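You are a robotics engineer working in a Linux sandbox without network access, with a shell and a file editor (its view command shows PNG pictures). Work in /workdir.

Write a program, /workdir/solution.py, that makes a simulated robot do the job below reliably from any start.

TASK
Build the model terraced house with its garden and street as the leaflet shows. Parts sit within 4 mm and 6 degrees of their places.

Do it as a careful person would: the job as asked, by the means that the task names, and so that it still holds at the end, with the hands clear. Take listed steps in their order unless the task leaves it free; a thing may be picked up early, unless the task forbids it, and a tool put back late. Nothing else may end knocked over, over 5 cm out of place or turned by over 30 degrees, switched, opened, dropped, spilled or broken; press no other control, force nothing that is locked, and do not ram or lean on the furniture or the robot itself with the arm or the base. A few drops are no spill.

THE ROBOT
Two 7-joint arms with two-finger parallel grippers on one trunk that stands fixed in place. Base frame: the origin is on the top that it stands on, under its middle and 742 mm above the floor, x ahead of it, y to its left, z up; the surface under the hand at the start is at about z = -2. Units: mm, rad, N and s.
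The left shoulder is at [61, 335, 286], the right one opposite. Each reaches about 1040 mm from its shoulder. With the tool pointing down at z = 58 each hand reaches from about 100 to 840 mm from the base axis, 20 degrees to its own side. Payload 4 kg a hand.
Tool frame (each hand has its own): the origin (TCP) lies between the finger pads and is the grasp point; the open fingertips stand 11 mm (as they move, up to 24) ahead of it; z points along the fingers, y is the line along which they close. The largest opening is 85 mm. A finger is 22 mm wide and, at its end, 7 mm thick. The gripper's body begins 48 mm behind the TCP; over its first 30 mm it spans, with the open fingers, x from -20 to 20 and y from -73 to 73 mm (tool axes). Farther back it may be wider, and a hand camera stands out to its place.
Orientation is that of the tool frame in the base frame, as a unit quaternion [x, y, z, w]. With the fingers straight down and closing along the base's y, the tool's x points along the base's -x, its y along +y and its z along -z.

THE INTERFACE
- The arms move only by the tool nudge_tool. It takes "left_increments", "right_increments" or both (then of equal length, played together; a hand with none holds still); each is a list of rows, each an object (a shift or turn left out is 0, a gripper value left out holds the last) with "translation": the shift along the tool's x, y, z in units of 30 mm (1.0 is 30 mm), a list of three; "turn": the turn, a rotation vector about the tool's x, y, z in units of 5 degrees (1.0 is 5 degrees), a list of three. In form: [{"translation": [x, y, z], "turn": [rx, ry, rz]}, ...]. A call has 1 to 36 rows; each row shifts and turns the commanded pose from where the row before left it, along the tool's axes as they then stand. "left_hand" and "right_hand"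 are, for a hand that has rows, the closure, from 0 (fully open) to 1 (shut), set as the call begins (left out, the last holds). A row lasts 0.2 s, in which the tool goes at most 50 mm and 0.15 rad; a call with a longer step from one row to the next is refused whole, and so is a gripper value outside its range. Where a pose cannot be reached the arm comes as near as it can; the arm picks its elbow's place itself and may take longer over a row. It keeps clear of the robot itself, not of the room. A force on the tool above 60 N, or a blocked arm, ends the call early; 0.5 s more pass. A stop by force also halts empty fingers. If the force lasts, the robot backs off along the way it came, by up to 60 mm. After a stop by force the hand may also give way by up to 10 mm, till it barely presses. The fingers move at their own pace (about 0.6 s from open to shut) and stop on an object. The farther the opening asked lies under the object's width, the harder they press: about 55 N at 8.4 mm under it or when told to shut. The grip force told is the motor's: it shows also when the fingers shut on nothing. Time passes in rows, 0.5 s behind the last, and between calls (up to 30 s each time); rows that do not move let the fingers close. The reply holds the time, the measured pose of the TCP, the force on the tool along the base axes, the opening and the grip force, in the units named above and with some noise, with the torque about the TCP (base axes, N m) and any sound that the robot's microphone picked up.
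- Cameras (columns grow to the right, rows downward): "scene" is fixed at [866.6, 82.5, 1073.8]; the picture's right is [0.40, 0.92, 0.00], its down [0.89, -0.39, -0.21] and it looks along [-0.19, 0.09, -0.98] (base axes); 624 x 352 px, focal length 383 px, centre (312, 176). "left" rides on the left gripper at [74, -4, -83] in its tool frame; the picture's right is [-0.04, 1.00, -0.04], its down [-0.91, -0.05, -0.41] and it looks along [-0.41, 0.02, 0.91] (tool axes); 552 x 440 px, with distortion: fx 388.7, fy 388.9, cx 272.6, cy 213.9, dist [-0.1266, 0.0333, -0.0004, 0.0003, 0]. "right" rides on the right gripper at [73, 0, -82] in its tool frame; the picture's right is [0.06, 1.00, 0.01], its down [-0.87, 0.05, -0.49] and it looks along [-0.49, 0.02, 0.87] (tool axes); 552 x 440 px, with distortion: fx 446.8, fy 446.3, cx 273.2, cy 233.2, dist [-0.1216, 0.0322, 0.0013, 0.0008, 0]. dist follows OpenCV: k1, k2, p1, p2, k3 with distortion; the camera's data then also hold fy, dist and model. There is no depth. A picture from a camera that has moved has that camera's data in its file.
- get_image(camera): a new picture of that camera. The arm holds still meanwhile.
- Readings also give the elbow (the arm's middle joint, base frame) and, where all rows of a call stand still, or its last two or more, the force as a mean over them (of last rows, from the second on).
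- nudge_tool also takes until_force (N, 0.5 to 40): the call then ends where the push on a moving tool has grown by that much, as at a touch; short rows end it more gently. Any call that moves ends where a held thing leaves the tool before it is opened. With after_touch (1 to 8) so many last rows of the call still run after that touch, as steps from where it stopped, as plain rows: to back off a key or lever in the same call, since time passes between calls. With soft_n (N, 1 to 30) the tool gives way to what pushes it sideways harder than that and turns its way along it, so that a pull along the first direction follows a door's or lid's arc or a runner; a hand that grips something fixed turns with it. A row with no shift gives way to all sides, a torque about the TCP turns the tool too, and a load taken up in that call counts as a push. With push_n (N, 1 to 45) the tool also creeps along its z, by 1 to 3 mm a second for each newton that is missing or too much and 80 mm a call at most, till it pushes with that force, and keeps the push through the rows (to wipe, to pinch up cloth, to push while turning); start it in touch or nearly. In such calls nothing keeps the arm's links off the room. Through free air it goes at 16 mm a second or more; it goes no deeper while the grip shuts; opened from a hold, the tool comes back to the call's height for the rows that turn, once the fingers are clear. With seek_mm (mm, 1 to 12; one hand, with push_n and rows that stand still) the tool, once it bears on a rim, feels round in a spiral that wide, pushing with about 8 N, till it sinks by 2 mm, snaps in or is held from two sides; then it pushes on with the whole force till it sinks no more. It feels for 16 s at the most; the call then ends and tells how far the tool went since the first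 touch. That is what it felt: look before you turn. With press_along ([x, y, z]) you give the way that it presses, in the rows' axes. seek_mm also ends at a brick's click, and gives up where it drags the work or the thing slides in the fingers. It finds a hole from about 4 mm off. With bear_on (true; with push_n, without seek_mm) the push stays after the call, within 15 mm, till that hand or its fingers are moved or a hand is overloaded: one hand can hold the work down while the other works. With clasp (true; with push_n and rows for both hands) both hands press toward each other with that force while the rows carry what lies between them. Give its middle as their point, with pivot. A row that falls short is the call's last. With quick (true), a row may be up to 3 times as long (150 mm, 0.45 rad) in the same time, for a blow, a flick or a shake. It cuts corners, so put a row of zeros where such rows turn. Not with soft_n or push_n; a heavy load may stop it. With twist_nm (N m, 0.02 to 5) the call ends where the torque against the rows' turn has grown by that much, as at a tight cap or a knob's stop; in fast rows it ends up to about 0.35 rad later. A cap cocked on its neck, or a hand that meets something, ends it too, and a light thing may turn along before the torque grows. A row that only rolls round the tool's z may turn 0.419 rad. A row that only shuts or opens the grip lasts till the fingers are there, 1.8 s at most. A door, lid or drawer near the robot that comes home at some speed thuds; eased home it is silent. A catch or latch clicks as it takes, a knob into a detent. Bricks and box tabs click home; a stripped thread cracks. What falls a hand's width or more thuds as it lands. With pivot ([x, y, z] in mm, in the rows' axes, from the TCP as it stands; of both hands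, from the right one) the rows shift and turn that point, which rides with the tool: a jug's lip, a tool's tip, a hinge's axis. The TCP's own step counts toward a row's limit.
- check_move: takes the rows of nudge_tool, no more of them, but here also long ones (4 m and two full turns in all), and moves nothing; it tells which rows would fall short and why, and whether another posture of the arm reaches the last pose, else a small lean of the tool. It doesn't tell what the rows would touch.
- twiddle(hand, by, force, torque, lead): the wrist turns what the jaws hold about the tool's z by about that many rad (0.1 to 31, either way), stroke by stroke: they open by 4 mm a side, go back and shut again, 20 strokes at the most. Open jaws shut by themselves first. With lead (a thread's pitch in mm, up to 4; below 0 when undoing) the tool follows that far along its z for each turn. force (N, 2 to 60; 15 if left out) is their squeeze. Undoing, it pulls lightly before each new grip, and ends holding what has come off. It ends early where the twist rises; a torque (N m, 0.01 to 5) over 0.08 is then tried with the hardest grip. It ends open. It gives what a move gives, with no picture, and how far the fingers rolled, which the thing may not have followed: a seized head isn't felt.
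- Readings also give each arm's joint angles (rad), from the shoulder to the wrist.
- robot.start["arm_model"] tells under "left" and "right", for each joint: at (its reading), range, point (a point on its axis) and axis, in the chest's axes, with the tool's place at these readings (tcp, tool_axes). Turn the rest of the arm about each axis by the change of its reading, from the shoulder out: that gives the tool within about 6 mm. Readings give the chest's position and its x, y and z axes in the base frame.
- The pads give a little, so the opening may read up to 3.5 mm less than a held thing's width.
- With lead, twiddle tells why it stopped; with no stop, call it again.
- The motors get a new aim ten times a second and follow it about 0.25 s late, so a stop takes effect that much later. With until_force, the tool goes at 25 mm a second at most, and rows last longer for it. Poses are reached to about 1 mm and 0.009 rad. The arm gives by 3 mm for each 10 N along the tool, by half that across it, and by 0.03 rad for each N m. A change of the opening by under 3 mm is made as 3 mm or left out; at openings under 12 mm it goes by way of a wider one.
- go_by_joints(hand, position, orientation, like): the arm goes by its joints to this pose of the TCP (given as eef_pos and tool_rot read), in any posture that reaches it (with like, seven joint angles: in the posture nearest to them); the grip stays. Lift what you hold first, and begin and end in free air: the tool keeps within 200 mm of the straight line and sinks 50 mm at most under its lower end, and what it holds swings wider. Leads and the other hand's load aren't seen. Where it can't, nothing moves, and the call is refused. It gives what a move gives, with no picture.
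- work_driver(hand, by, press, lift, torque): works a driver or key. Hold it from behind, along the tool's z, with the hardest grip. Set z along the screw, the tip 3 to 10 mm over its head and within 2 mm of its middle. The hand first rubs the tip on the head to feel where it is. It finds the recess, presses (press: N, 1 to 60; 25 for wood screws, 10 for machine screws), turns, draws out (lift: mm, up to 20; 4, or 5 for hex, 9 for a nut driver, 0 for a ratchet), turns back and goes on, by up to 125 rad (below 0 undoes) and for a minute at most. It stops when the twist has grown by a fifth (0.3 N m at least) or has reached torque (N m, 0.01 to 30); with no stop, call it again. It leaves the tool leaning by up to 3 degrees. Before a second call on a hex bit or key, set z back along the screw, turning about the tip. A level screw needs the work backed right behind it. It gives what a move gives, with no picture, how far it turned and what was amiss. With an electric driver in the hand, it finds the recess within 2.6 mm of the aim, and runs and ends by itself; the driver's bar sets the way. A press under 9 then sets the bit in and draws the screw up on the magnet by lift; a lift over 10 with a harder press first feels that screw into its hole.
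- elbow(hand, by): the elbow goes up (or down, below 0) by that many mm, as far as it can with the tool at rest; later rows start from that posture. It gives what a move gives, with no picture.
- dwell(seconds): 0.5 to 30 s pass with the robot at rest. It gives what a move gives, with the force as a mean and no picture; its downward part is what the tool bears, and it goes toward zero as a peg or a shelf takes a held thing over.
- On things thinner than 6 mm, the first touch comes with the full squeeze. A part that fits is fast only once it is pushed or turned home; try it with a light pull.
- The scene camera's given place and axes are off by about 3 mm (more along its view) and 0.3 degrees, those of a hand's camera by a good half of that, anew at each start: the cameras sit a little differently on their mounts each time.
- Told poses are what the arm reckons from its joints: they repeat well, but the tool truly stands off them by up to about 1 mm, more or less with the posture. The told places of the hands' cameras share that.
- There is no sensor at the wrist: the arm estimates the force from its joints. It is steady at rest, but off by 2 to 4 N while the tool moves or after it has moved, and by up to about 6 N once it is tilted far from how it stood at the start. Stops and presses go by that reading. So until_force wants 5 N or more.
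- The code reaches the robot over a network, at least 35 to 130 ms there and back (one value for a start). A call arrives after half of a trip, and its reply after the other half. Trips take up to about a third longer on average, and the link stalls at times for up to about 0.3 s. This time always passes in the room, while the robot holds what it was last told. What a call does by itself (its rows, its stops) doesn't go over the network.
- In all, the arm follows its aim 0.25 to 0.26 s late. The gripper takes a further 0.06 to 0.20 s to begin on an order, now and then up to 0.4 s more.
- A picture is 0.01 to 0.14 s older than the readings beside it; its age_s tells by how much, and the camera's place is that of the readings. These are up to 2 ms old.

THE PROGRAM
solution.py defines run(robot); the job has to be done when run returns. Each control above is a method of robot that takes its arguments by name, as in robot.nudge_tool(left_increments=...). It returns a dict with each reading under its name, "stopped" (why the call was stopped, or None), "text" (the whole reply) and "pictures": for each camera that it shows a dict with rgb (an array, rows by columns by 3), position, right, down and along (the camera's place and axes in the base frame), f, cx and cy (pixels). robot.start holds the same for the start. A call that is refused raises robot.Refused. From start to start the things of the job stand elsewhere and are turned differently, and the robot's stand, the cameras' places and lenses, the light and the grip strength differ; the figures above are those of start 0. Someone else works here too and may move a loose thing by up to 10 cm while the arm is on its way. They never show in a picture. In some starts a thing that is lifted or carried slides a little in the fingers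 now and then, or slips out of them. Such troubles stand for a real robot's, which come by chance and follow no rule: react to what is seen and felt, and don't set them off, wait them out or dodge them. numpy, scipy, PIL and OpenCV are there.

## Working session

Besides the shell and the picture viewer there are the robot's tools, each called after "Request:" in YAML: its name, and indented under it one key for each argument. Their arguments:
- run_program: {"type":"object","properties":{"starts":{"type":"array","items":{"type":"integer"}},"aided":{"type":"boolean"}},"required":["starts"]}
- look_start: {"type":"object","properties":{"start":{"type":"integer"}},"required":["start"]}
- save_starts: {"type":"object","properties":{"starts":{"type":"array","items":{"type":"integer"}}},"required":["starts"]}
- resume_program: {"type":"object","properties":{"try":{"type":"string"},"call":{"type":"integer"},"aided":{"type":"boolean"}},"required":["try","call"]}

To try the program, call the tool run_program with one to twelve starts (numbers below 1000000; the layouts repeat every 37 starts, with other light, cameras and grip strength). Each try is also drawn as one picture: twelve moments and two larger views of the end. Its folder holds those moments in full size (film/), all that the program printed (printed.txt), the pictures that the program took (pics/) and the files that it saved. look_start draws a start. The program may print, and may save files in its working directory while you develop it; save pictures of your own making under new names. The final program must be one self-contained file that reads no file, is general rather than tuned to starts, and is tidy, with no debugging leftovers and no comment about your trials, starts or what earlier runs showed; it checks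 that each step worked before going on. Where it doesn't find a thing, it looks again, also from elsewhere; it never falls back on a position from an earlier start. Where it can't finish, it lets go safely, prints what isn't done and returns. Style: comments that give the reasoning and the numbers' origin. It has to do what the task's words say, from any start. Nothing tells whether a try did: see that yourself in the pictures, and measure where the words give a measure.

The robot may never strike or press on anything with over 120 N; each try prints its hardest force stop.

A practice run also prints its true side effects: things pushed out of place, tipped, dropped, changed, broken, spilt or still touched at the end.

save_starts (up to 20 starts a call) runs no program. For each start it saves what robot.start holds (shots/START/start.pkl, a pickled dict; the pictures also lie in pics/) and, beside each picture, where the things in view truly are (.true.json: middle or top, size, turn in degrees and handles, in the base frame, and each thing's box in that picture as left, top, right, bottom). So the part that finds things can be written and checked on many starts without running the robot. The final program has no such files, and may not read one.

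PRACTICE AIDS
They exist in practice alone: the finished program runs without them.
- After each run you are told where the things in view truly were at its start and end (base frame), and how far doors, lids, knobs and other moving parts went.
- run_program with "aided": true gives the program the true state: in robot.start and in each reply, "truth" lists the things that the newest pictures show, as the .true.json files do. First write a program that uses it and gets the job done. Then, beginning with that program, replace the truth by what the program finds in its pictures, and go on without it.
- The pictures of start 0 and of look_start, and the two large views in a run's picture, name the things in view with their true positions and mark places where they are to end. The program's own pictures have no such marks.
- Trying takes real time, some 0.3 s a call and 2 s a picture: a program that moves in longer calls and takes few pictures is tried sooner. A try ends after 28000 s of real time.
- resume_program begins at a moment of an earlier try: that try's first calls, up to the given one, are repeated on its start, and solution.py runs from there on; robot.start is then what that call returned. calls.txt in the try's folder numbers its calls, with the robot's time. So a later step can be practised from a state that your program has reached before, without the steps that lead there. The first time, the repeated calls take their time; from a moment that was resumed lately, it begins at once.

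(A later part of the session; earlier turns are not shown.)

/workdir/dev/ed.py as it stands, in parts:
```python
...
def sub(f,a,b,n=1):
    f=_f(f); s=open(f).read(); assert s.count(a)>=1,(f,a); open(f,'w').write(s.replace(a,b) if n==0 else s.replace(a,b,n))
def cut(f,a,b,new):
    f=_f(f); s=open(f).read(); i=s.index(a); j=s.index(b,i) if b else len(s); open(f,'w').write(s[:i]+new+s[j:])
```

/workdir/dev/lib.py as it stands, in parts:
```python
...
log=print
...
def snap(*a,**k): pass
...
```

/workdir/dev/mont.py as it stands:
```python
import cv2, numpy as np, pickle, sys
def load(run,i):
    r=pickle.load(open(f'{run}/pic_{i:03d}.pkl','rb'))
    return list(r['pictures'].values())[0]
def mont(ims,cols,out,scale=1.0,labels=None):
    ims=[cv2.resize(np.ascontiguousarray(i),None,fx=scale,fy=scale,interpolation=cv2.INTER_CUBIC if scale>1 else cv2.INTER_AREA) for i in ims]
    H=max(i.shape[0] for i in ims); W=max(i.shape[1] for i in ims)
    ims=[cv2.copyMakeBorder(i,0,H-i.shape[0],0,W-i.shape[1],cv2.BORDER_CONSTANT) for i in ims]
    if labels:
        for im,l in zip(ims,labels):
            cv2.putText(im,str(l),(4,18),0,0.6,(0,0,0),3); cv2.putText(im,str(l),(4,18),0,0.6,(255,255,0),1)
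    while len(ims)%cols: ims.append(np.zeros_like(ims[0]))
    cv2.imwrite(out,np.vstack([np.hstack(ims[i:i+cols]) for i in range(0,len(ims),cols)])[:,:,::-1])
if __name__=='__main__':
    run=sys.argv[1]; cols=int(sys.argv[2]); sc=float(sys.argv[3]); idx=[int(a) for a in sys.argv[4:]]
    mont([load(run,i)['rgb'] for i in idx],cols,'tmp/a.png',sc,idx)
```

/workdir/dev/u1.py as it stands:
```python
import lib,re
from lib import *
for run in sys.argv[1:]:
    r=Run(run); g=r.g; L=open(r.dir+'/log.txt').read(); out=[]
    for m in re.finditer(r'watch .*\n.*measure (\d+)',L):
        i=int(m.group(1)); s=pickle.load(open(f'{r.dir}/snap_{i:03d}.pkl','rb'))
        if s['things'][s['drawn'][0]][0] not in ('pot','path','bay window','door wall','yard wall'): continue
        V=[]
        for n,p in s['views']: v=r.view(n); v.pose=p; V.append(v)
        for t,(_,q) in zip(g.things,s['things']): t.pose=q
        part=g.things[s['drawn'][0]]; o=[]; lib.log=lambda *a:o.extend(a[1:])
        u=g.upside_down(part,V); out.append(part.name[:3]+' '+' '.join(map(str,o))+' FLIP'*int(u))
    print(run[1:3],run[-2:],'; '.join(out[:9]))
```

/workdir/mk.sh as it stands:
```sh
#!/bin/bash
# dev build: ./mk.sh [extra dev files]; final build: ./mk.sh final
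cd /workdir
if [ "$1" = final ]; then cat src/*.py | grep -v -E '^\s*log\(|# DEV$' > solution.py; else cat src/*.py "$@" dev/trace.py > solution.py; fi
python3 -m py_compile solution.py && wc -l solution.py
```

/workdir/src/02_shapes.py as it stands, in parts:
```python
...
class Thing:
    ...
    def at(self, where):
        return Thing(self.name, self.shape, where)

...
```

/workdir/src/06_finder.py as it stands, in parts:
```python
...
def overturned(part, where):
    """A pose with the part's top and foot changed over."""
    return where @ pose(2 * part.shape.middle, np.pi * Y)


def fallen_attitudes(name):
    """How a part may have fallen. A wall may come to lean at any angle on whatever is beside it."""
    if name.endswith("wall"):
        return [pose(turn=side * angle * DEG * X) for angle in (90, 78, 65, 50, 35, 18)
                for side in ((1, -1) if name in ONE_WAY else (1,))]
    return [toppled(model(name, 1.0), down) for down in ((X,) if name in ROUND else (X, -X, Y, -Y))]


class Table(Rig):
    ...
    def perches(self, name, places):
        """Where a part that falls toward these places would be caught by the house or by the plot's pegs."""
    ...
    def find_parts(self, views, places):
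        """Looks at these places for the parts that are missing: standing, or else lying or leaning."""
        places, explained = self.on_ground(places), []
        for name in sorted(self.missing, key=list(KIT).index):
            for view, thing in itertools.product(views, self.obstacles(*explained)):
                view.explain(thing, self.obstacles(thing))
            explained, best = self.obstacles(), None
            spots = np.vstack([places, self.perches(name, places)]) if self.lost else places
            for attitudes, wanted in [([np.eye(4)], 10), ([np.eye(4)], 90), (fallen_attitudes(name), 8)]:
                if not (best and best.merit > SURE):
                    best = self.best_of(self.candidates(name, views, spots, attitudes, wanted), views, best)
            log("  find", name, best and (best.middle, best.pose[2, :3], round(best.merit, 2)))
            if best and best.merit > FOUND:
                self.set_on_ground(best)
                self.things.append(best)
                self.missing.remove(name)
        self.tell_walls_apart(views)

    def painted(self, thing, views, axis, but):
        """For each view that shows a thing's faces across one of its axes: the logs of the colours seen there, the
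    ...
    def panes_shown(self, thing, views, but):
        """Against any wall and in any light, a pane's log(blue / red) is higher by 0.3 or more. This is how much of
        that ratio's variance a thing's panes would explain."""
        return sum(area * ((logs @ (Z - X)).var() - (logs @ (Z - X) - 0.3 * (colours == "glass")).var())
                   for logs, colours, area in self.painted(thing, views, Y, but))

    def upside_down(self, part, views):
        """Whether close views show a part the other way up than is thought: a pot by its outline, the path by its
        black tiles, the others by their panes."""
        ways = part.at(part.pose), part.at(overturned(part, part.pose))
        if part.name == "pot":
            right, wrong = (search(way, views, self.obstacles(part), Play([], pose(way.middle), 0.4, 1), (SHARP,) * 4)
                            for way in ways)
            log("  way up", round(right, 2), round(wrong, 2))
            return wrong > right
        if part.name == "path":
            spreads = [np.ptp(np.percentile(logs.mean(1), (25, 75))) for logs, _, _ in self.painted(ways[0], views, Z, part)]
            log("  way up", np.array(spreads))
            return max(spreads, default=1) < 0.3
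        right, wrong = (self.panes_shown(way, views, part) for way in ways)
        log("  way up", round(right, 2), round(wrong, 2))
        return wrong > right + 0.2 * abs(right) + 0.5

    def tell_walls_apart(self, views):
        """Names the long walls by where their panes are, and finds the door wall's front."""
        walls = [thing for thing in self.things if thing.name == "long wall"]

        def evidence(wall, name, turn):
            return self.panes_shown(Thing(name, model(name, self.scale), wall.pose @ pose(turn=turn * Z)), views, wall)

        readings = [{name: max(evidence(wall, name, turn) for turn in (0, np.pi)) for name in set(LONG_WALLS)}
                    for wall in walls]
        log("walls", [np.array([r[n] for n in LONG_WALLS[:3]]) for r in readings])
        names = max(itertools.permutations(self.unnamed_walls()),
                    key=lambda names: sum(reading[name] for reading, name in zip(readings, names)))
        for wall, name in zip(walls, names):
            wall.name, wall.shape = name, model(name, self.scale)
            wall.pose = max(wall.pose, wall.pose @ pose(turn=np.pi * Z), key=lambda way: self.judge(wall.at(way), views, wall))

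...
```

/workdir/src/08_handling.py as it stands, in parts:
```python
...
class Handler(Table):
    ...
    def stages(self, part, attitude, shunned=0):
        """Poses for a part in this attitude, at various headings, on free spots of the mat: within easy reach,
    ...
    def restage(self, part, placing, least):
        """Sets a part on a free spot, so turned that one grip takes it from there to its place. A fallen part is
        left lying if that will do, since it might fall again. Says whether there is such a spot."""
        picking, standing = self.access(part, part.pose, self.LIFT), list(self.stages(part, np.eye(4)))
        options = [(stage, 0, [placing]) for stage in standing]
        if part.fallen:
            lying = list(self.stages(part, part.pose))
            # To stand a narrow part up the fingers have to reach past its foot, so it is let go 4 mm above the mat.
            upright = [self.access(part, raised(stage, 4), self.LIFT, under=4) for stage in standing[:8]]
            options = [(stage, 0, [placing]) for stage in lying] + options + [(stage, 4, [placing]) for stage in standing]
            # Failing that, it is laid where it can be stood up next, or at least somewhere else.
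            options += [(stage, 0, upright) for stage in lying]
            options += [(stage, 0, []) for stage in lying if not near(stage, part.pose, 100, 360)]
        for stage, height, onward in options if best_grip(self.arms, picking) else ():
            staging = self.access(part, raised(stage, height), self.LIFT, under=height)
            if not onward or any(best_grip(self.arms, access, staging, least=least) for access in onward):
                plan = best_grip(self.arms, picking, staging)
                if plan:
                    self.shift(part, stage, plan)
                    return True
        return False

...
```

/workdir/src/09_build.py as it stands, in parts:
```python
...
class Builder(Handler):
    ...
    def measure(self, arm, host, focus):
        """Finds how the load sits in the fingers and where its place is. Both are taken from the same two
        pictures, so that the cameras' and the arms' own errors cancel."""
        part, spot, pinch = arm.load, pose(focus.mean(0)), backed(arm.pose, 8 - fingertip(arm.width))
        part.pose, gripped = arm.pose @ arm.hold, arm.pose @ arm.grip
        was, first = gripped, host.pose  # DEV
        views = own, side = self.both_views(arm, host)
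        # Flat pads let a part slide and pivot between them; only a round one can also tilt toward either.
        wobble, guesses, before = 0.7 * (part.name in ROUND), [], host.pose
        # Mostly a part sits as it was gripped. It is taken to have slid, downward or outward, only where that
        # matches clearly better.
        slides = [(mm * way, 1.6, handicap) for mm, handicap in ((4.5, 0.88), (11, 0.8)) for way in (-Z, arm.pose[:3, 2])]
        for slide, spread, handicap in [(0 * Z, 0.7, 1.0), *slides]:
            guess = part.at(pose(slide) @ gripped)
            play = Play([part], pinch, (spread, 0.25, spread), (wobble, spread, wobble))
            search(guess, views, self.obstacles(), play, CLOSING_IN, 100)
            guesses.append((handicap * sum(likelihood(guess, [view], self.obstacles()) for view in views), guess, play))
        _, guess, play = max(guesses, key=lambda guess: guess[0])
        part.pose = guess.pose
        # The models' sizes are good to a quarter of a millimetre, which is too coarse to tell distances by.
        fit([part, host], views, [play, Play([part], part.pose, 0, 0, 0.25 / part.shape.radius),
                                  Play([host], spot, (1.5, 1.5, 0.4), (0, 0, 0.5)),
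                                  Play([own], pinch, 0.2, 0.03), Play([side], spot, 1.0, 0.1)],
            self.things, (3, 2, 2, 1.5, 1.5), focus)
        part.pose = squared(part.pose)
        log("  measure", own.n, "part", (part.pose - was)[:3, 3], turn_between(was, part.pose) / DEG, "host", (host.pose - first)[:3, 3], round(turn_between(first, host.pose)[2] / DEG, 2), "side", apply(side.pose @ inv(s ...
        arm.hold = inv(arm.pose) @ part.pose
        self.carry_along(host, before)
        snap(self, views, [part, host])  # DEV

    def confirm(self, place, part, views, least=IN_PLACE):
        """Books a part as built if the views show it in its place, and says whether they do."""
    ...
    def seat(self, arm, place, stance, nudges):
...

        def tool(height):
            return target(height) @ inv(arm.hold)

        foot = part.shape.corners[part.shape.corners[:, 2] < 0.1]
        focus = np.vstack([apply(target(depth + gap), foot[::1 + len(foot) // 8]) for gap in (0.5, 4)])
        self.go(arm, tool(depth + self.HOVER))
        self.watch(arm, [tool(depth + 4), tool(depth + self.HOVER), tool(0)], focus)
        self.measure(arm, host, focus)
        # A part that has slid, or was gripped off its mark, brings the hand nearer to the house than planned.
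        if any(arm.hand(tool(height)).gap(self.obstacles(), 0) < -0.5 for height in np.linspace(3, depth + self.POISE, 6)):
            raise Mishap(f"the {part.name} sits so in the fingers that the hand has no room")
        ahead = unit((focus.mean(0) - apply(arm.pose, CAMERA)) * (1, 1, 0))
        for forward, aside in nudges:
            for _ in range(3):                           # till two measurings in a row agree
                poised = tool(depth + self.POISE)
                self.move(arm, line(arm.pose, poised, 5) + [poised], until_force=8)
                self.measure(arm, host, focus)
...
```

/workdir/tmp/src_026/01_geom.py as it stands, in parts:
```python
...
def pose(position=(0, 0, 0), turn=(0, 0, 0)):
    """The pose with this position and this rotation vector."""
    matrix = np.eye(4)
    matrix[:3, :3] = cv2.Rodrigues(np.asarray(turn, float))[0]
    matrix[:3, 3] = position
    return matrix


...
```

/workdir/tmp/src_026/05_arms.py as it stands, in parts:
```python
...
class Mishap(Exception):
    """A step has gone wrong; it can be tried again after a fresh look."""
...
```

```bash
cd /workdir && cat src/05_arms.py
```

```text
# ---------------------------------------------------------------------------------------------
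# The arms
# ---------------------------------------------------------------------------------------------

class Mishap(Exception):
    """A step has gone wrong; it can be tried again after a fresh look."""


def line(start, end, step=40.0, laps=0):
    """Poses, a row apart, along a straight line. The tool's z swings the shortest way while the
    tool rolls about it, with `laps` full turns added."""
    axis = np.cross(start[:3, 2], end[:3, 2])
    swing = unit(axis) * np.arctan2(length(axis), start[:3, 2] @ end[:3, 2])
    roll = turn_between(pose(turn=swing) @ start, end) @ end[:3, 2] + 2 * np.pi * laps
    shift = end[:3, 3] - start[:3, 3]
    count = int(np.ceil(max(length(shift) / step, np.hypot(length(swing), roll) / 0.14, 1)))
    shares = np.arange(1, count + 1)[:, None] / count
    path = poses(np.zeros(3), shares * swing) @ start @ poses(np.zeros(3), shares * roll * Z)
    path[:, :3, 3] = start[:3, 3] + shares * shift
    return list(path)


def pointing(position, z_axis, x_hint):
    """The pose with this z axis whose x axis is nearest to the hint."""
    y_axis = unit(np.cross(z_axis, x_hint))
    return frame(position, np.cross(y_axis, unit(z_axis)), y_axis, unit(z_axis))


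class Arm:
    """One arm: its readings, its kinematics, its camera and what it holds."""

    def __init__(self, side, start):
        self.side, told = side, start["arm_model"][side]
        chest = frame(start["chest position"], *start["chest axes"])
        self.zero, self.limits = np.array(told["at"]), np.array(told["range"]).T
        self.points, self.axes = apply(chest, told["point"]), unit(rotate(chest, told["axis"]))
        self.tool = squared(chest @ frame(told["tcp"], *told["tool_axes"]))
        self.shoulder, self.wrist = self.points[1], apply(inv(self.tool), self.points[5])
        bones = length(np.diff(self.points[[1, 3, 5]], axis=0))
        self.span = bones.sum() - 12                     # the elbow stays bent by some 20 degrees
        self.links = [Shape([(turned([(52, -45), (52, bone + 45)], sides=8), "white")], pitch=50) for bone in bones]
        # At rest the elbow is up, the wrist in the middle of its range, the hand high on its own side.
        self.rest = np.array([0.3 * np.sign(self.shoulder[1] * self.axes[0, 2]), 0.3, 0, 1.42, 0, 1.42, 0])
        self.home = self.forward(self.rest)[0]
        self.mount = inv(self.tool) @ View(start["pictures"][side]).pose
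        self.aside = 560.0                               # how far out to the side its joints may go
        self.partner = []                                # the other arm's hand and links when it is at rest
        self.asked = WIDEST                              # the opening that the fingers drive to
        self.load = self.source = None                   # the part held, and the pose it was taken from
        self.grip = self.hold = None                     # its pose in the tool frame: as planned, as measured
        self.read(start)

    def read(self, reply):
        turn = Rotation.from_quat(reply[self.side + "_tool_rot"]).as_rotvec()
        self.pose = pose(reply[self.side + "_eef_pos"], turn)
        self.joints = np.array(reply[self.side + "_joint angles"])
        self.width, self.force = reply[self.side + "_width"], np.array(reply[self.side + "_ft_force"])

    def forward(self, joints):
        """The tool's pose, a point on each joint's axis, and those axes."""
        turns = poses(np.zeros(3), self.axes * (joints - self.zero)[:, None])
        turns[:, :3, 3] = self.points - (turns[:, :3, :3] @ self.points[..., None])[..., 0]
        chain = np.array(list(itertools.accumulate(turns, np.matmul)))
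        points, axes = (chain[:, :3, :3] @ np.dstack([self.points, self.axes])).transpose(2, 0, 1)
        return chain[-1] @ self.tool, points + chain[:, :3, 3], axes

    def stretch(self, tools):
        """By how much the wrist would lie beyond the arm's span; negative within it."""
        return length(tools[..., :3, :3] @ self.wrist + tools[..., :3, 3] - self.shoulder) - self.span

    def slack(self, joints):
        """How near a joint comes to its limit."""
        return np.minimum(joints - self.limits[0], self.limits[1] - joints).min()

    def follow(self, joints, path):
        """The joint angles along a path, or None where the arm cannot follow it. Like the robot, this
        changes the angles as little as it can."""
        if self.stretch(np.array(path)).max() > 2:
            return None
        # An arm that has ended up beyond these margins may stay as far beyond them on its way out.
        slack, aside = min(0.05, self.slack(joints) - 0.02), max(self.aside, np.abs(self.forward(joints)[1][:, 1]).max() + 5)
        postures = []
        for target in path:
            for _ in range(8):
                tool, points, axes = self.forward(joints)
                miss = np.r_[(target - tool)[:3, 3] / 1000, turn_between(tool, target)]
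                rates = np.vstack([np.cross(axes, tool[:3, 3] - points).T / 1000, axes.T])
                joints = joints + rates.T @ np.linalg.solve(rates @ rates.T + 1e-5 * np.eye(6), miss)
                if length(miss) < 0.01:
                    break
            if length(miss) >= 0.01 or self.slack(joints) < slack or np.abs(points[:, 1]).max() > aside:
                return None
            postures.append(joints)
        return postures

    def postures(self, tools):
        """The joint angles at these poses when the arm comes to them from rest, or None."""
        for laps in (0, 1, -1):
            path = [self.within_reach(tool) for tool in line(self.home, tools[0], laps=laps)[2::3]] + tools
            postures = self.follow(self.rest, path)
            if postures:
                return np.array(postures[-len(tools):])
        return None

    def strain(self, tools, things):
        """A cost for how near the joints are to their limits at these poses; infinite if the arm cannot
        get there, or would touch the other arm, or a thing with its links."""
        postures = self.postures(tools)
        if postures is None:
            return np.inf
        links = self.body(tools[-1], postures[-1])[1:3]
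        if any(link.gap(things, 25) < 20 for link in links) or any(
                piece.gap(self.partner, 40) < 35 for piece in self.body(tools[0], postures[0])[:3]):
            return np.inf
        slack = self.slack(postures)
        return (max(0.4 - slack, 0) / 0.3) ** 2 + (max(0.2 - slack, 0) / 0.08) ** 2

    def hand(self, tool=None, width=None):
        return Thing("hand", hand_shape(round(self.width if width is None else width)),
                     self.pose if tool is None else tool)

    def body(self, tool=None, joints=None):
        """The hand, the two long links and the load, now or at another pose."""
        hand = self.hand(tool)
        ends = self.forward(self.joints if joints is None else joints)[1][[1, 3, 5]]
        links = [Thing("link", link, pointing(a, b - a, Y)) for link, a, b in zip(self.links, ends, ends[1:])]
        return [hand, *links] + ([self.load.at(hand.pose @ self.hold)] if self.load else [])

    def unload(self):
        """Notes that the load is no longer held, and returns it."""
        part, self.load = self.load, None
        part.pose = self.pose @ self.hold
        return part

    def within_reach(self, tool):
        """The pose, drawn level toward the shoulder as far as the arm's span needs."""
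        inward = pose(5 * unit((self.shoulder - tool[:3, 3]) * (1, 1, 0)))
        for _ in range(80):
            tool = inward @ tool if self.stretch(tool) > -5 else tool
        return tool

    def trim_camera(self, view):
        """Corrects the camera's told place, which is off by up to 4 mm, by where it sees the pads."""
        # The told axes are a little off too. At rest the hand faces the other way than at the start, and
        # the mean of the two tellings is better than either.
        self.mount[:3, :3] = (pose(turn=turn_between(self.mount, inv(self.pose) @ view.told) / 2) @ self.mount)[:3, :3]
        pads, view.hands, view.pose = Thing("pads", pads_shape(self.width), self.pose), [], self.pose @ self.mount
        search(pads, [view], [], Play([], self.pose, 2, 0), (BROAD, BROAD, SOFT, SOFT, SHARP, SHARP), 300)
        fit([pads], [view], [Play([pads], self.pose, 2, 0)], reaches=(3, 2, 2, 1.5))
        self.mount = inv(pads.pose) @ view.pose

    def looking(self, eye, target, heading):
        """The tool pose that puts the camera at `eye`, with the target a little above the picture's
        middle (clear of the fingers) and the picture's top toward `heading`."""
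        camera = pointing(eye, target - eye, np.cross(target - eye, heading)) @ pose(turn=-4 * DEG * X)
        return camera @ inv(self.mount)


class Rig:
    """Both arms, moving among the things that are known."""

    ROOM = 14.0                                          # mm kept clear on the way
    CEILING = 115.0                                      # clears any loose part, wherever it may have been put

    def __init__(self, robot):
        self.robot, self.things = robot, []
        self.arms = self.left, self.right = Arm("left", robot.start), Arm("right", robot.start)
        for arm in self.arms:
            self.other(arm).partner = arm.body(arm.home, arm.rest)

    def other(self, arm):
        return self.left if arm is self.right else self.right

    def obstacles(self, *but):
        return [thing for thing in self.things if thing not in (*but, self.left.load, self.right.load)]

    def note(self, reply):
        for arm in self.arms:
            arm.read(reply)
        return reply["stopped"]

    def picture(self, arm=None):
        """A new view from an arm's camera, or from the scene camera."""
        camera = arm.side if arm else "scene"
        view = View(self.robot.get_image(camera=camera)["pictures"][camera])
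        if arm:
            view.arm, view.pose = arm, arm.pose @ arm.mount
            view.hands = [arm.hand(), *self.other(arm).body()[:3]]
        else:
            view.hands = [*self.left.body()[:3], *self.right.body()[:3]]
        return view

    def move(self, arm, path, **options):
        """Takes the tool through the poses, a row each. Returns why it stopped early, or None."""
        steps = [inv(a) @ b for a, b in zip([arm.pose, *path], path)]
        rows = [{"translation": (step[:3, 3] / 30).tolist(),
                 "turn": (turn_between(np.eye(4), step) / (5 * DEG)).tolist()} for step in steps]
        for first in range(0, len(rows), 36):
            stopped = self.note(self.robot.nudge_tool(**{arm.side + "_increments": rows[first:first + 36]}, **options))
            if arm.load and (arm.width < arm.asked + 1.5 or "left the tool" in (stopped or "")):
                raise Mishap(f"the {arm.unload().name} has slipped out")
            if stopped:
                return stopped
        return None

    def settle(self, arm, goal):
        """Takes the tool to a pose nearby as exactly as it goes, which is to about half a millimetre. On each
        base axis the arm saves up steps of under 1 mm or half a degree, so it goes by a pose aside on all."""
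        if not near(arm.pose, goal, 3, 2):
            self.move(arm, line(arm.pose, goal, 5) + [goal], until_force=8)
        for _ in range(4):
            turn = turn_between(arm.pose, goal)
            askew, off = np.abs(turn).max() > 0.3 * DEG, length((arm.pose - goal)[:3, 3] * (1, 1, 0.4)) > 0.55
            if not (askew or off) or not near(arm.pose, goal, 3, 2):
                return
            end = about(goal, -turn * (not askew))
            aside = pose((2.3, 2.3, 2.3)) @ about(end, np.full(3, 1.1 * DEG * askew))
            self.move(arm, [aside, aside, end, end, end])

    def set_width(self, arm, width):
        arm.asked = float(np.clip(width, 0, WIDEST))
        self.move(arm, [arm.pose], **{arm.side + "_hand": 1 - arm.asked / WIDEST})

    def room(self, arm, tool, joints):
        """The narrowest gap, up to ROOM, between an arm, with its load, and the things and the other arm."""
        things, partner, gap = self.obstacles(), self.other(arm).body(), self.ROOM
        for piece in arm.body(tool, joints):
            # The robot's own guard keeps the arms farther apart than they need be.
            gap = piece.gap(partner, piece.gap(things, gap) + 15) - 15
        return gap

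    def way_out(self, arm, tool, joints, headroom):
        """The nearest pose with room all round, and overhead, that a straight line reaches without closing in
        on anything."""
        here = self.room(arm, tool, joints)
        ways = [Z, -tool[:3, 2], *unit(ring(1, 1, sides=8)[1:]), *unit(ring(1, 0.3, sides=8)[1:])]
        for distance, way in itertools.product((0, 15, 30, 55, 90, 140, 200), ways):
            out = pose(distance * way) @ tool
            if (arm.stretch(out) < 0
                    and all(self.room(arm, raised(out, up), joints) >= self.ROOM for up in range(0, headroom + 1, 15))
                    and all(self.room(arm, step, joints) > min(here, 4) - 0.7 for step in line(tool, out, 7))):
                return out
        return None

    def route(self, arm, goal, headroom):
        """A clear path to a pose: slowly out of and into tight spots and, in between, straight or else up,
        across and down, as low as will do."""
        arrival = arm.postures([goal])
        if arrival is None or self.room(arm, goal, arrival[0]) < 1:
            return None
        first, last = self.way_out(arm, arm.pose, arm.joints, headroom), self.way_out(arm, goal, arrival[0], headroom)
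        if first is None or last is None:
            return None
        ways, lowest = [[first, last]], max(first[2, 3], last[2, 3])
        heights = [*np.arange(lowest, max(lowest + 60, 430), 50), *np.arange(lowest - 60, 100, -60)]
        for height, upright in itertools.product(heights, (False, True)):
            ends = [pointing(end[:3, 3], -Z, end[:3, 0]) if upright else end for end in (first, last)]
            ways.append([arm.within_reach(raised(end, max(height - end[2, 3], 0))) for end in ends])

        def leg(start, end, step=40, laps=0):
            # The arm follows late and cuts corners, so the path rests for a row at each.
            return line(start, end, step, laps) + [end] if laps or not near(start, end, 0.1, 0.1) else []

        def clear(tool, joints):
            afield = min(length((tool - end)[:2, 3]) for end in (first, last)) > 60
            low = min(piece.corners[:, 2].min() for piece in arm.body(tool, joints)) < self.CEILING
            return not (afield and low) and self.room(arm, tool, joints) > self.ROOM - 2

        # The wrist is to roll the way round that leaves it some slack for the next move.
        for slack, (up, over), laps in itertools.product((min(arm.slack(arrival) - 0.1, 0.3), 0), ways, (0, 1, -1)):
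            out, across = leg(arm.pose, first, 12), [first] + leg(first, up) + leg(up, over, laps=laps) + leg(over, last, 30)
            path = out + across + leg(last, goal, 10)
            postures = arm.follow(arm.joints, path)
            if postures and arm.slack(postures[-1]) > slack:
                checks = [(tool, joints) for a, b, joints in zip(across, across[1:], postures[len(out) + 1:])
                          for tool in line(a, b, 14)]
                if all(clear(tool, joints) for tool, joints in checks[::4] + checks):
                    return path
        return None

    def travel(self, arm, goal):
        """Takes the tool to a pose by a clear path. Says whether it got there."""
        path = self.route(arm, goal, 0) or self.route(arm, goal, 150)
        if not path:
            return False
        # Rows are steps from the pose as read, so errors add up: the last stretch starts from a new reading.
        far = max([0] + [i for i, tool in enumerate(path[:-1]) if tool is path[i - 1]])
        return not any(self.move(arm, part) for part in (path[:far + 1], path[far + 1:])) and near(arm.pose, goal, 4, 2)

    def straighten(self, arm):
        """Goes to the rest posture by the joints, out of whatever posture the arm is in."""
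        self.note(self.robot.go_by_joints(hand=arm.side, position=arm.home[:3, 3].tolist(), like=arm.rest.tolist(),
                                          orientation=Rotation.from_matrix(arm.home[:3, :3]).as_quat().tolist()))

    def park(self, arm):
        """Takes an arm to rest. Its elbow wanders over many moves, and is put back here."""
        parked = near(arm.pose, arm.home, 10, 3) or self.travel(arm, arm.home)
        if parked and np.abs(arm.joints - arm.rest).max() > 0.3:
            self.straighten(arm)
        if parked and not arm.load and arm.width < WIDEST - 3:
            self.set_width(arm, WIDEST)                  # out of the camera's way
        return parked

    def clear_away(self):
        """Takes both arms to rest. One that finds no clear way feels its way upward first."""
        for _ in range(6):
            stuck = [arm for arm in 2 * self.arms if not self.park(arm)]
            for arm in [arm for arm in self.arms if stuck.count(arm) == 2]:
                if arm.pose[2, 3] > 330:
                    self.straighten(arm)
                else:
                    higher = pointing(arm.pose[:3, 3] + 70 * Z, 2 * arm.pose[:3, 2] - Z, arm.pose[:3, 0])
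                    self.move(arm, line(arm.pose, arm.within_reach(higher), 5), until_force=8)

    def go(self, arm, goal):
        """Takes the tool to a pose; where there is no way, first the other arm goes to rest, then this one."""
        if not (self.travel(arm, goal) or self.park(self.other(arm)) and self.travel(arm, goal)
                or self.park(arm) and self.travel(arm, goal)):
            dump(self, "route", arm=arm.side, goal=goal)  # DEV
            raise Mishap(f"there is no clear way for the {arm.side} arm")

    def look_down(self, arm, target, height):
        """A view of a point from above; the camera leans from the robot's side where it has to."""
        outward = unit((target - arm.shoulder) * (1, 1, 0))
        for _ in range(2):
            for back, higher in itertools.product((0, 50, 100, 160, 230), (0, 60, 120)):
                eye = target + (height + higher) * Z - back * outward
                if self.travel(arm, arm.looking(eye, target, X + outward * back / 50)):
                    self.move(arm, [arm.pose])
                    return self.picture(arm)
            self.clear_away()
        return None

    def nearer_arm(self, point):
        return min(self.arms, key=lambda arm: length(arm.shoulder - point) + 1000 * bool(arm.load))

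    def look_round(self, centre, radius):
        """Five views from above that together cover a circle."""
        arm, targets = self.nearer_arm(centre), centre + ring(radius * 0.55, 0, sides=5)[:-1]
        views = [self.look_down(arm, target, 260 + radius / 2) for target in targets]
        self.clear_away()
        return [view for view in views if view] or [self.picture()]
```

```bash
cd /workdir && for d in runs/01[89]_* runs/02[0-9]_*; do [ -f $d/log.txt ] && awk -v d=$(basename $d) '/slipped out/{print d, substr(p,1,60) " || " substr($0,1,60)} {p=$0}' $d/log.txt; done | sed 's/  */ /g' | cut -c1-150 | head -60
```

```text
019_start39 [607 974s] shut 13.3 13.8 [0.34 0.57 0.08] || [608 976s] MISHAP the pot has slipped out
022_start42 [207 314s] shut 4.0 4.0 [0.37 0.23 0.09] || [208 316s] MISHAP the plain wall has slipped out
022_start42 [646 982s] shut 47.6 47.8 [-0.15 -0. 0.12] || [649 990s] MISHAP the bay window has slipped out
023_start83 [531 1024s] shut 4.1 3.9 [ 0.53 -0.62 -0.5 ] || [532 1026s] MISHAP the window wall has slipped out
023_start84 [99 118s] shut 3.6 3.9 [ 0.56 0.11 -0.27] || [100 120s] MISHAP the plain wall has slipped out
023_start84 [809 1427s] shut 65.5 65.5 [ 0.9 -0.32 0.07] || [812 1434s] MISHAP the railing has slipped out
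024_start122 [221 369s] shut 3.9 3.9 [-0.77 0.14 -0.74] || [223 373s] MISHAP the yard wall has slipped out
025_start13 [216 341s] shut 4.1 3.9 [-0.27 0.33 -0.65] || [219 346s] MISHAP the yard wall has slipped out
025_start14 [150 233s] shut 4.0 3.9 [ 0.41 -0.59 0.05] || [151 235s] MISHAP the plain wall has slipped out
025_start14 [255 376s] shut 4.0 3.9 [ 0.06 0.27 -0.65] || [257 380s] MISHAP the door wall has slipped out
025_start14 [605 895s] shut 4.0 3.9 [-0.34 -0.22 -0.74] || [606 897s] MISHAP the plain wall has slipped out
025_start14 [1024 1521s] shut 66.4 66.5 [ 0.17 -0.23 0.23] || [1027 1526s] MISHAP the railing has slipped out
025_start19 [229 352s] off [-0.54 -0.25 -0.5 ] [ 0.01 0.2 -0.06] || [231 358s] MISHAP the plain wall has slipped out
025_start19 [534 845s] shut 4.0 3.8 [ 0.07 -0.73 -0.62] || [535 847s] MISHAP the plain wall has slipped out
025_start21 [668 1122s] shut 11.7 11.6 [0.78 0.41 0.42] || [671 1133s] MISHAP the railing has slipped out
025_start21 [948 1507s] shut 11.7 11.6 [ 0.38 0.27 -0.23] || [951 1513s] MISHAP the railing has slipped out
026_start49 [532 861s] MISHAP the plain wall is not where it was || [537 871s] MISHAP the plain wall has slipped out
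026_start52 [207 312s] shut 4.0 3.9 [0.32 0.08 0.1 ] || [208 314s] MISHAP the plain wall has slipped out
027_start56 [1363 2011s] shut 62.3 62.3 [-0.47 0.19 -0.26] || [1366 2016s] MISHAP the plain wall has slipped out
028_start43 [402 650s] shut 64.4 64.4 [ 1.58 -0.08 1.04] || [406 664s] MISHAP the plain wall has slipped out
028_start46 [436 708s] shut 25.2 25.4 [-0.09 -0.31 -0.18] || [439 721s] MISHAP the path has slipped out
028_start46 [1197 1839s] shut 3.9 3.9 [-3.27 -0.4 0.01] || [1200 1846s] MISHAP the plain wall has slipped out
028_start46 [1487 2340s] MISHAP the plain wall is not where it was || [1492 2350s] MISHAP the plain wall has slipped out
028_start49 [481 786s] shut 51.2 51.2 [-0.58 -0.06 0.21] || [484 792s] MISHAP the bay roof has slipped out
028_start49 [718 1131s] shut 63.2 63.7 [-0.02 -0.11 0.63] || [720 1135s] MISHAP the plain wall has slipped out
028_start57 [369 582s] shut 3.9 3.9 [0.19 0.39 0.27] || [371 586s] MISHAP the yard wall has slipped out
028_start57 [565 918s] shut 25.5 25.6 [-0.3 0.21 -0.17] || [568 928s] MISHAP the path has slipped out
029_start86 [445 761s] shut 47.7 47.2 [0.28 0.34 0.04] || [449 774s] MISHAP the bay window has slipped out
029_start87 [364 564s] shut 4.0 3.9 [-0.04 -0.08 -0.88] || [367 572s] MISHAP the yard wall has slipped out
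029_start87 [836 1266s] shut 4.0 3.9 [ 0.05 0.81 -0.68] || [837 1268s] MISHAP the plain wall has slipped out
029_start89 [259 421s] shut 4.1 3.9 [0.55 0.02 0.78] || [260 423s] MISHAP the door wall has slipped out
```

```bash
cd /workdir && cat dev/lib.py | head -80; cat dev/p4.py; cat dev/par.sh; cat dev/ed.py
```

```text
import glob, pickle, sys, time
for _f in sorted(glob.glob('/workdir/src/*.py')): exec(compile(open(_f).read(),_f,'exec'))
from mont import mont
log=print
np.set_printoptions(precision=2,suppress=True,linewidth=160)
def oldview(run,i,start,width=85.2):
    r=pickle.load(open(f'/workdir/runs/{run}/pic_{i:03d}.pkl','rb')); h,p=list(r['pictures'].items())[0]
    s=pickle.load(open(f'/workdir/shots/{start}/start.pkl','rb'))
    v=View(p); v.camera=h; v.truth=r.get('truth')
    if h!='scene':
        T=pose(s[h+'_eef_pos'],Rotation.from_quat(s[h+'_tool_rot']).as_rotvec())
        v.mount=inv(T)@View(s['pictures'][h]).pose
        v.tool=v.pose@inv(v.mount); v.hands=[Thing('hand',hand_shape(width),v.tool)]
    return v
def overlay(v,things,others=(),zoom=2,crop=None,size=None):
    P=[]
    for t in things:
        pts,st=v.outline(t,[*things,*others]); P.append(v.project(pts)[0])
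    P=np.vstack(P); lo=np.zeros(2); hi=v.size
    if crop is not None:
        Q=P if crop is True else v.project(apply(crop.pose,crop.shape.corners))[0]
        if len(Q):
            c=(Q.min(0)+Q.max(0))/2; r=min((Q.max(0)-Q.min(0)).max()/2+12,300); lo=c-r; hi=c+r
            if size: zoom=size/(2*r)
    M=np.array([[zoom,0,-lo[0]*zoom],[0,zoom,-lo[1]*zoom]])
    im=cv2.warpAffine(v.rgb,M,tuple(np.round((hi-lo)*zoom).astype(int)),flags=cv2.INTER_CUBIC)
    for p in (P-lo)*zoom: cv2.circle(im,tuple(np.round(p*16).astype(int)),14,(0,255,255),-1,cv2.LINE_AA,4)
    return im
NAMES={'model house plot':'plot','yard wall':'yard wall','front door wall':'door wall','two window wall':'window wall','plain brick wall':'plain wall','bay window':'bay window','bay roof':'bay roof','slate roof':'roof','chimney stack':'stack','chimney pot':'pot','tiled path':'path','garden railing':'railing'}
SC=[.992,.937,.945,.963,.940,.996,.988,.926,.943,.975,.963,.978]
def truth_things(T,s):
    out=[]
    for t in T:
        if t['name'] not in NAMES: continue
        n=NAMES[t['name']]; sh=model(n,s); R=pose(turn=(0,0,t['yaw']*DEG))
        c=np.array(t['centre']); c[2]=t['foot_top_z'][0]-sh.low[2]+sh.middle[2]
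        th=Thing(n,sh,pose(c)@R@pose(-sh.middle)); th.t=t; out.append(th)
    return out
def ortho(V,T,xs,ys,z=0,res=1.0,grid=50):
    gx,gy=np.meshgrid(np.arange(*xs,res),np.arange(*ys,res)[::-1]); P=apply(T,np.stack([gx,gy,gx*0+z],-1).reshape(-1,3))
    best=np.full(len(P),1e9); out=np.zeros((len(P),3),np.uint8)
    for v in V:
        ok=v.covers(P); px=v.project(P)[0]; d=length((P-v.eye)[:,:2])+1000*((px[:,1]>270)&(abs(px[:,0]-296)>120))*(v.camera!='scene')+500*(v.camera=='scene')
        k=ok&(d<best); best[k]=d[k]
        out[k]=cv2.remap(v.rgb,px.reshape(*gx.shape,2).astype(np.float32),None,cv2.INTER_LINEAR).reshape(-1,3)[k]
    im=out.reshape(*gx.shape,3).copy()
    for x in range(-1000,1001,grid):
        u=int((x-xs[0])/res); cv2.line(im,(u,0),(u,8),(255,255,0),1); cv2.putText(im,str(x),(u+2,20),0,0.4,(255,255,0),1)
        w=int((ys[1]-x)/res); cv2.line(im,(0,w),(8,w),(255,255,0),1); cv2.putText(im,str(x),(10,w+4),0,0.4,(255,255,0),1)
        for y in range(-1000,1001,grid): cv2.circle(im,(u,int((ys[1]-y)/res)),1,(255,255,0),-1)
    return im
class Replay:
    def __init__(s,run):
        s.dir=glob.glob(f'/workdir/runs/{run}')[0]; s.start=pickle.load(open(s.dir+'/start.pkl','rb')); s.rig=Rig(s); s.count=len(glob.glob(s.dir+'/pic_*.pkl'))
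    def get_image(s,camera): return s.d
    def view(s,i,told=True):
        d=s.d=pickle.load(open(f'{s.dir}/pic_{i:03d}.pkl','rb')); cam=list(d['pictures'])[0]
        for a in s.rig.arms:
            k=d['arms'][a.side]; a.pose,a.width,a.joints=k['pose'],k['width'],k['joints']
        v=Rig.picture(s.rig,getattr(s.rig,cam,None)); v.camera=cam; v.truth=d['truth']; v.d=d; v.n=i
        if not told: v.pose=d['pose']
        return v
def world(st,pre='w'):
    r=Replay(f'008_start{st}'); g=r.rig=TOP(r); g.dbg={}
    W,g.scale,trims=pickle.load(open(f'/workdir/tmp/{pre}{st}.pkl','rb'))
    for a,t in zip(g.arms,trims): a.trim=t
    g.things=[Thing(n,Shape([(box(900, 900, (-30, 0)), "wood")], pitch=100) if n=='table' else model(n,1.0 if n=='leaflet' else g.scale),p) for n,p in W]
    g.plot,g.mat,g.leaflet=g.things[:3]
    V=[r.view(i) for i in range(2,19) if i!=10]
    return r,g,V
TOP=Table

def restore(g,d):
    g.scale=d['scale']
    g.things=[Thing(n,Shape([(box(900, 900, (-30, 0)), "wood")], pitch=100) if n=='table' else model(n,1.0 if n=='leaflet' else g.scale),p) for n,p in d['things']]
    if len(g.things)>2: g.plot,g.mat,g.leaflet=g.things[:3]
    g.built={g.things[a]:LEAFLET[b] for a,b in d.get('built2') or [(a,k) for k,(a,b) in enumerate(d.get('built',[]))]}; g.left.aside=d.get('aside',680)
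    for t,m in zip(g.things,d.get('merits',[1]*99)): t.merit=m
    g.missing=list(d['missing'])
    for a in g.arms:
# python3 p4.py RUN:CALL[:name]... : does fetch find a plan from that step dump?
import lib
from lib import *
class Done(Exception): pass
def tk(self,arm,part,st):
    t=inv(st.hold); print('   TAKE',part.name,arm.side,'w',round(st.width,1),'open',round(st.opening),'tip',apply(t,fingertip(st.width)*Z),'z',st.tool[:3,2],'skew',round(np.arcsin(min(abs(t[1,1]),1))/DEG)); raise Done
Handler.take=tk; Table.review=lambda *a,**k:True
for a in sys.argv[1:]:
    run,c=a.split(':'); r=Run(run); r.load('step_'+c); g=r.g; place=[p for p in LEAFLET if p not in g.built.values()][0]
    t0=time.time(); print(a,place.name)
    try: g.fetch(place)
    except (Done,Mishap) as e: print('  ',repr(e),round(time.time()-t0))
#!/bin/bash
# par.sh script.py args... : split the args over two processes
cd /workdir/dev; S=$1; shift; A=(); B=(); i=0; for r in "$@"; do if ((i++%2)); then B+=($r); else A+=($r); fi; done
python3 $S "${A[@]}" > ../tmp/o1.txt 2>&1 & python3 $S "${B[@]}" > ../tmp/o2.txt 2>&1; wait; cat ../tmp/o1.txt ../tmp/o2.txt | sed 's/np.float64//g; s/array//g' | tr -s ' '
import glob
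def _f(f): return glob.glob(f'/workdir/src/0{f}_*.py')[0] if isinstance(f,int) else f
def sub(f,a,b,n=1):
    f=_f(f); s=open(f).read(); assert s.count(a)>=1,(f,a); open(f,'w').write(s.replace(a,b) if n==0 else s.replace(a,b,n))
def cut(f,a,b,new):
    f=_f(f); s=open(f).read(); i=s.index(a); j=s.index(b,i) if b else len(s); open(f,'w').write(s[:i]+new+s[j:])
```

```bash
cd /workdir/dev && python3 - <<'E'
from ed import *
cut(6,'    def upside_down(self, part, views):','    def tell_walls_apart','''    def upside_down(self, part, views):
        """Whether close views show a part the other way up than is thought. The path tells by its black and white
        tiles, the bay window and the door wall by their panes."""
        if part.name == "path":
            spreads = [np.ptp(np.percentile(logs.mean(1), (25, 75))) for logs, _, _ in self.painted(part, views, Z, part)]
            log("  way up", np.array(spreads))
            return max(spreads, default=1) < 0.5         # 0.8 or more on the tiles, 0.2 on the plain underside
        right, wrong = (self.panes_shown(part.at(way), views, part) for way in (part.pose, overturned(part, part.pose)))
        if part.name in ("bay window", "door wall"): log("  way up", round(right, 2), round(wrong, 2))  # DEV
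        return part.name in ("bay window", "door wall") and wrong > 1.5 * max(right, 0) + 0.5

''')
E
./par.sh u1.py $(cd ../runs; ls -d 025_* 028_* 029_*)
```

```text
25 12 doo 0.0 0.0; yar ; pat [1.12 0.56]; bay 0.0 0.0; pot ; pot 
25 14 doo 0.0 0.0; yar ; pat [0.88 0.36]; bay 5.08 0.43; pot ; pot 
25 16 doo 0.0 0.0; yar ; pat [1. 0.49]; bay 4.45 0.59; pot ; pot 
25 18 doo 0.0 0.0; yar ; pat [0.9 0.33]; bay 5.52 0.53; pot ; pot 
25 20 doo 0.0 0.0; yar ; pat [0.9 0.49]; bay 4.61 0.03; pot ; pot 
28 40 doo 0.0 0.0; yar ; pat [0.96 0.46]; bay 6.43 0.62
28 46 doo 0.0 0.0; yar ; pat [1.05 0.66]; bay 6.19 1.32
28 48 doo 13.21 2.28; yar ; pat [1.15 0.79]; bay 6.03 0.14
28 57 doo 0.0 0.0; yar 
29 86 doo 0.0 0.0; yar ; pat [1.29 0.52]; bay 0.57 6.31 FLIP; pot ; pot ; pot 
29 88 doo 0.0 0.0; yar ; bay 5.6 0.63; pot ; pot ; pot ; pot ; pot ; pot 
29 90 doo 0.0 0.0; yar ; pat [1.26 0.3 ]; bay 5.65 0.8; pot ; pot ; pot ; pot ; pot 
29 92 doo 0.0 0.0; yar ; pat [1.03 0.48]; bay 6.86 1.37; pot 
29 94 doo 0.0 0.0; yar ; pat [1.01 0.24]; bay 7.84 1.5; pot ; pot ; pot ; pot ; pot 
25 13 doo 8.74 1.64; yar ; pat [0.99 0.5 ]; bay 4.82 0.57; pot ; pot 
25 15 doo 0.0 0.0; yar ; pat [0.94 0.39]; bay 5.72 1.01; pot ; pot 
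25 17 doo 0.0 0.0; yar ; pat [0.91 0.53]; bay 4.38 0.47; pot ; pot 
25 19 doo 0.0 0.0; yar ; pat [0.88 0.4 ]; bay 3.52 0.24
25 21 doo 0.0 0.0; yar ; pat [0.88 0.38]; bay 2.36 -0.37; pot ; pot 
28 43 doo 0.0 0.0; yar ; pat [1.01 0.3 ]; bay 4.88 0.5
28 47 doo 0.0 0.0; yar ; pat [1.04 0.24]; bay 5.94 0.12
28 49 doo 13.77 2.83; yar ; pat [1.17 0.89]; bay 0.0 0.0
28 58 doo 0.0 0.0; yar ; pat [0.95 0.38]; bay 4.75 0.55
29 87 doo 0.0 0.0; yar ; pat [0.92 0.5 ]; bay 4.52 0.24
29 89 doo 0.0 0.0
29 91 
29 93 doo 0.0 0.0; yar ; pat [0.94 0.41]; bay 4.44 0.51; pot ; pot 
29 95 doo 0.0 0.0; yar ; pat [0.22 0.18] FLIP; bay 5.71 1.11
```

```bash
cd /workdir/dev && python3 - <<'E'
from ed import *
cut(6,'    def upside_down(self, part, views):','    def tell_walls_apart','''    def upside_down(self, part, views):
        """Whether close views, the holding hand's first, show a part the other way up than is thought. The path
        tells by its black and white tiles, the bay window by its panes."""
        if part.name == "path":      # seen squarely, the log of brightness spreads by 0.9 on top and by 0.2 underneath
            return any(area > len(logs) / 2 and np.ptp(np.percentile(logs.mean(1), (25, 75))) < 0.45
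                       for logs, _, area in self.painted(part, views[:1], Z, part))
        right, wrong = (self.panes_shown(part.at(way), views, part) for way in (part.pose, overturned(part, part.pose)))
        return part.name == "bay window" and wrong > 1.5 * max(right, 0) + 0.5

''')
sub(9,'''        pictures, so that the cameras' and the arms' own errors cancel."""''','''        views, which are returned, so that the cameras' and the arms' own errors cancel."""''')
sub(9,'''        snap(self, views, [part, host])  # DEV
''','''        snap(self, views, [part, host])  # DEV
        return views
''')
sub(9,'''        self.measure(arm, host, focus)
        # A part that has slid''','''        if self.upside_down(part, self.measure(arm, host, focus)):
            arm.hold, arm.source = overturned(part, arm.hold), overturned(part, arm.source)
            raise Mishap(f"the {part.name} is upside down")
        # A part that has slid''')
sub(8,'''            options = [(stage, 0, [placing]) for stage in lying] + options + [(stage, 4, [placing]) for stage in standing]
''','''            options = [(stage, 0, [placing]) for stage in lying] + options + [(stage, 4, [placing]) for stage in standing]
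            if part.pose[2, 2] < -0.7:                   # no grip turns it right over, so it goes on its side first
                options, lying = [], [stage for side in fallen_attitudes(part.name)[:4] for stage in self.stages(part, side)]
''')
sub(6,'''            spots = np.vstack([places, self.perches(name, places)]) if self.lost else places
''','''            may_perch = self.lost and not name.endswith("wall")    # the house's own edges would pass for a wall's
            spots = np.vstack([places, self.perches(name, places)]) if may_perch else places
''')
E
cd .. && ./mk.sh && grep -n "in place" runs/029_start86/log.txt | tail -8 | cut -c1-120; grep -n "in place" runs/029_start93/log.txt | tail -6 | cut -c1-120; sed -n 80,120p dev/lib.py; cat dev/trace.py | head -60
```

```text
2357 solution.py
369:[1551 2393s]   in place roof 321 0.53 [-0.27 -0.93 -0.85]
370:[1551 2393s]   in place stack 321 0.5 [-2.46 -2.04  1.43]
371:[1551 2393s]   in place pot 321 0.75 [-1.54 -2.38  0.27]
372:[1551 2393s]   in place pot 321 0.62 [-1.58 -2.31  0.37]
373:[1551 2393s]   in place railing 321 0.94 [-0.54  0.33  0.51]
374:[1551 2393s]   in place tree 321 1.31 [-0.77  0.64 -0.49]
375:[1551 2393s]   in place pillar box 321 1.02 [ 0.22 -0.55  1.03]
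376:[1551 2393s]   in place lamp 321 1.32 [-0.21  0.7   0.56]
332:[1314 2145s]   in place pot 268 1.14 [-0.37 -1.04  2.08]
333:[1314 2145s]   in place railing 268 0.94 [-0.38 -0.17  1.3 ]
334:[1314 2145s]   in place railing 268 0.48 [-2.41  0.36  1.64]
335:[1314 2145s]   in place tree 268 1.18 [-0.26 -0.33  0.88]
336:[1314 2145s]   in place pillar box 268 1.16 [-0.2   0.05  0.76]
337:[1314 2145s]   in place lamp 268 1.37 [0.22 0.02 0.82]
    for a in g.arms:
        k=d['arms'][a.side]; a.pose,a.width,a.joints,a.hold,a.mount=k['pose'],k['width'],k['joints'],k['hold'],k['mount']; a.grip=k.get('grip',a.hold); a.load=k['load'] and g.things[k['load']]
class Run:
    def __init__(s,run):
        s.dir=glob.glob(f'/workdir/runs/{run}')[0]; s.start=pickle.load(open(s.dir+'/start.pkl','rb')); s.g=Builder(s)
    def get_image(s,camera): return s.d
    def load(s,name):
        s.d=pickle.load(open(f'{s.dir}/{name}.pkl','rb')); restore(s.g,s.d); return s.d
    def view(s,i):
        d=s.load(f'pic_{i:03d}'); cam=list(d['pictures'])[0]
        v=Rig.picture(s.g,getattr(s.g,cam,None)); v.camera=cam; v.truth=d['truth']; v.n=i
        return v
def snap(*a,**k): pass
dump=snap

# ---- development only ----
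import pickle as _pk, time as _tm, traceback as _tb
np.set_printoptions(precision=2,suppress=True,linewidth=200,legacy='1.25')
_T0=_tm.time(); _S={'n':0,'t':0,'c':0,'truth':None}
def log(*a):
    with open('log.txt','a') as f: print(f"[{_S['c']} {_S['t']:.0f}s]",*a,file=f)
class _Spy:
    def __init__(s,r): s.r=r; s.start=r.start; s.Refused=r.Refused
    def __getattr__(s,n):
        def call(**k):
            r=getattr(s.r,n)(**k); _S['c']+=1; _S['t']=r.get('time_s',_S['t']); _S['truth']=r.get('truth',_S['truth']); _S['last']=r
            if n!='get_image':
                h=k.get('hand') or ('left' if 'left_increments' in k else 'right')
                with open('moves.txt','a') as f: print(_S['c'],_S['t'],n[:5],h[0],len(k.get(h+'_increments',[])),{a:b for a,b in k.items() if not isinstance(b,list)},r[h+'_eef_pos'],'F',r[h+'_ft_force'],'w',r[h+'_width'],r[h+'_grasp_force'],'q',np.array(r[h+'_joint angles']),r['stopped'] or '',[l for l in r['text'].split('\n') if 'sound' in l or 'heard' in l] or '',file=f)
            return r
        return call
_pic=Rig.picture
def _picture(self,arm=None):
    v=_pic(self,arm); r=_S['last']; v.n=_S['n']
    _pk.dump(dict(pictures=r['pictures'],truth=r.get('truth'),pose=v.pose,call=_S['c'],**state(self)),open(f"pic_{_S['n']:03d}.pkl",'wb')); _S['n']+=1
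    return v
Rig.picture=_picture
def snap(g,views,things,at=None):
    _pk.dump(dict(views=[(v.n,v.pose) for v in views],things=[(t.name,at if at is not None and t is things[0] else t.pose) for t in g.things],drawn=[g.things.index(t) for t in things],scale=g.scale),open(f"snap_{views[0].n:03d}.pkl",'wb'))
def state(g):
    return dict(things=[(t.name,t.pose) for t in g.things],scale=g.scale,built2=[(g.things.index(a),LEAFLET.index(b)) for a,b in g.built.items()],merits=[t.merit for t in g.things],aside=g.left.aside,missing=g.missing,
        arms={a.side:dict(pose=a.pose,width=a.width,joints=a.joints,hold=a.hold,grip=a.grip,mount=a.mount,load=a.load and g.things.index(a.load)) for a in g.arms})
def dump(g,tag,**k): _pk.dump(dict(**state(g),**k),open(f"{tag}_{_S['c']}.pkl",'wb'))
_run=run
def run(robot):
    _pk.dump(robot.start,open('start.pkl','wb')); _S['truth']=robot.start.get('truth')
    try: _run(_Spy(robot))
    except Exception: log(_tb.format_exc()); print(_tb.format_exc()[-90:])
    print(f"real {_tm.time()-_T0:.0f} cpu {_tm.process_time():.0f} sim {_S['t']:.0f} pics {_S['n']}")
```

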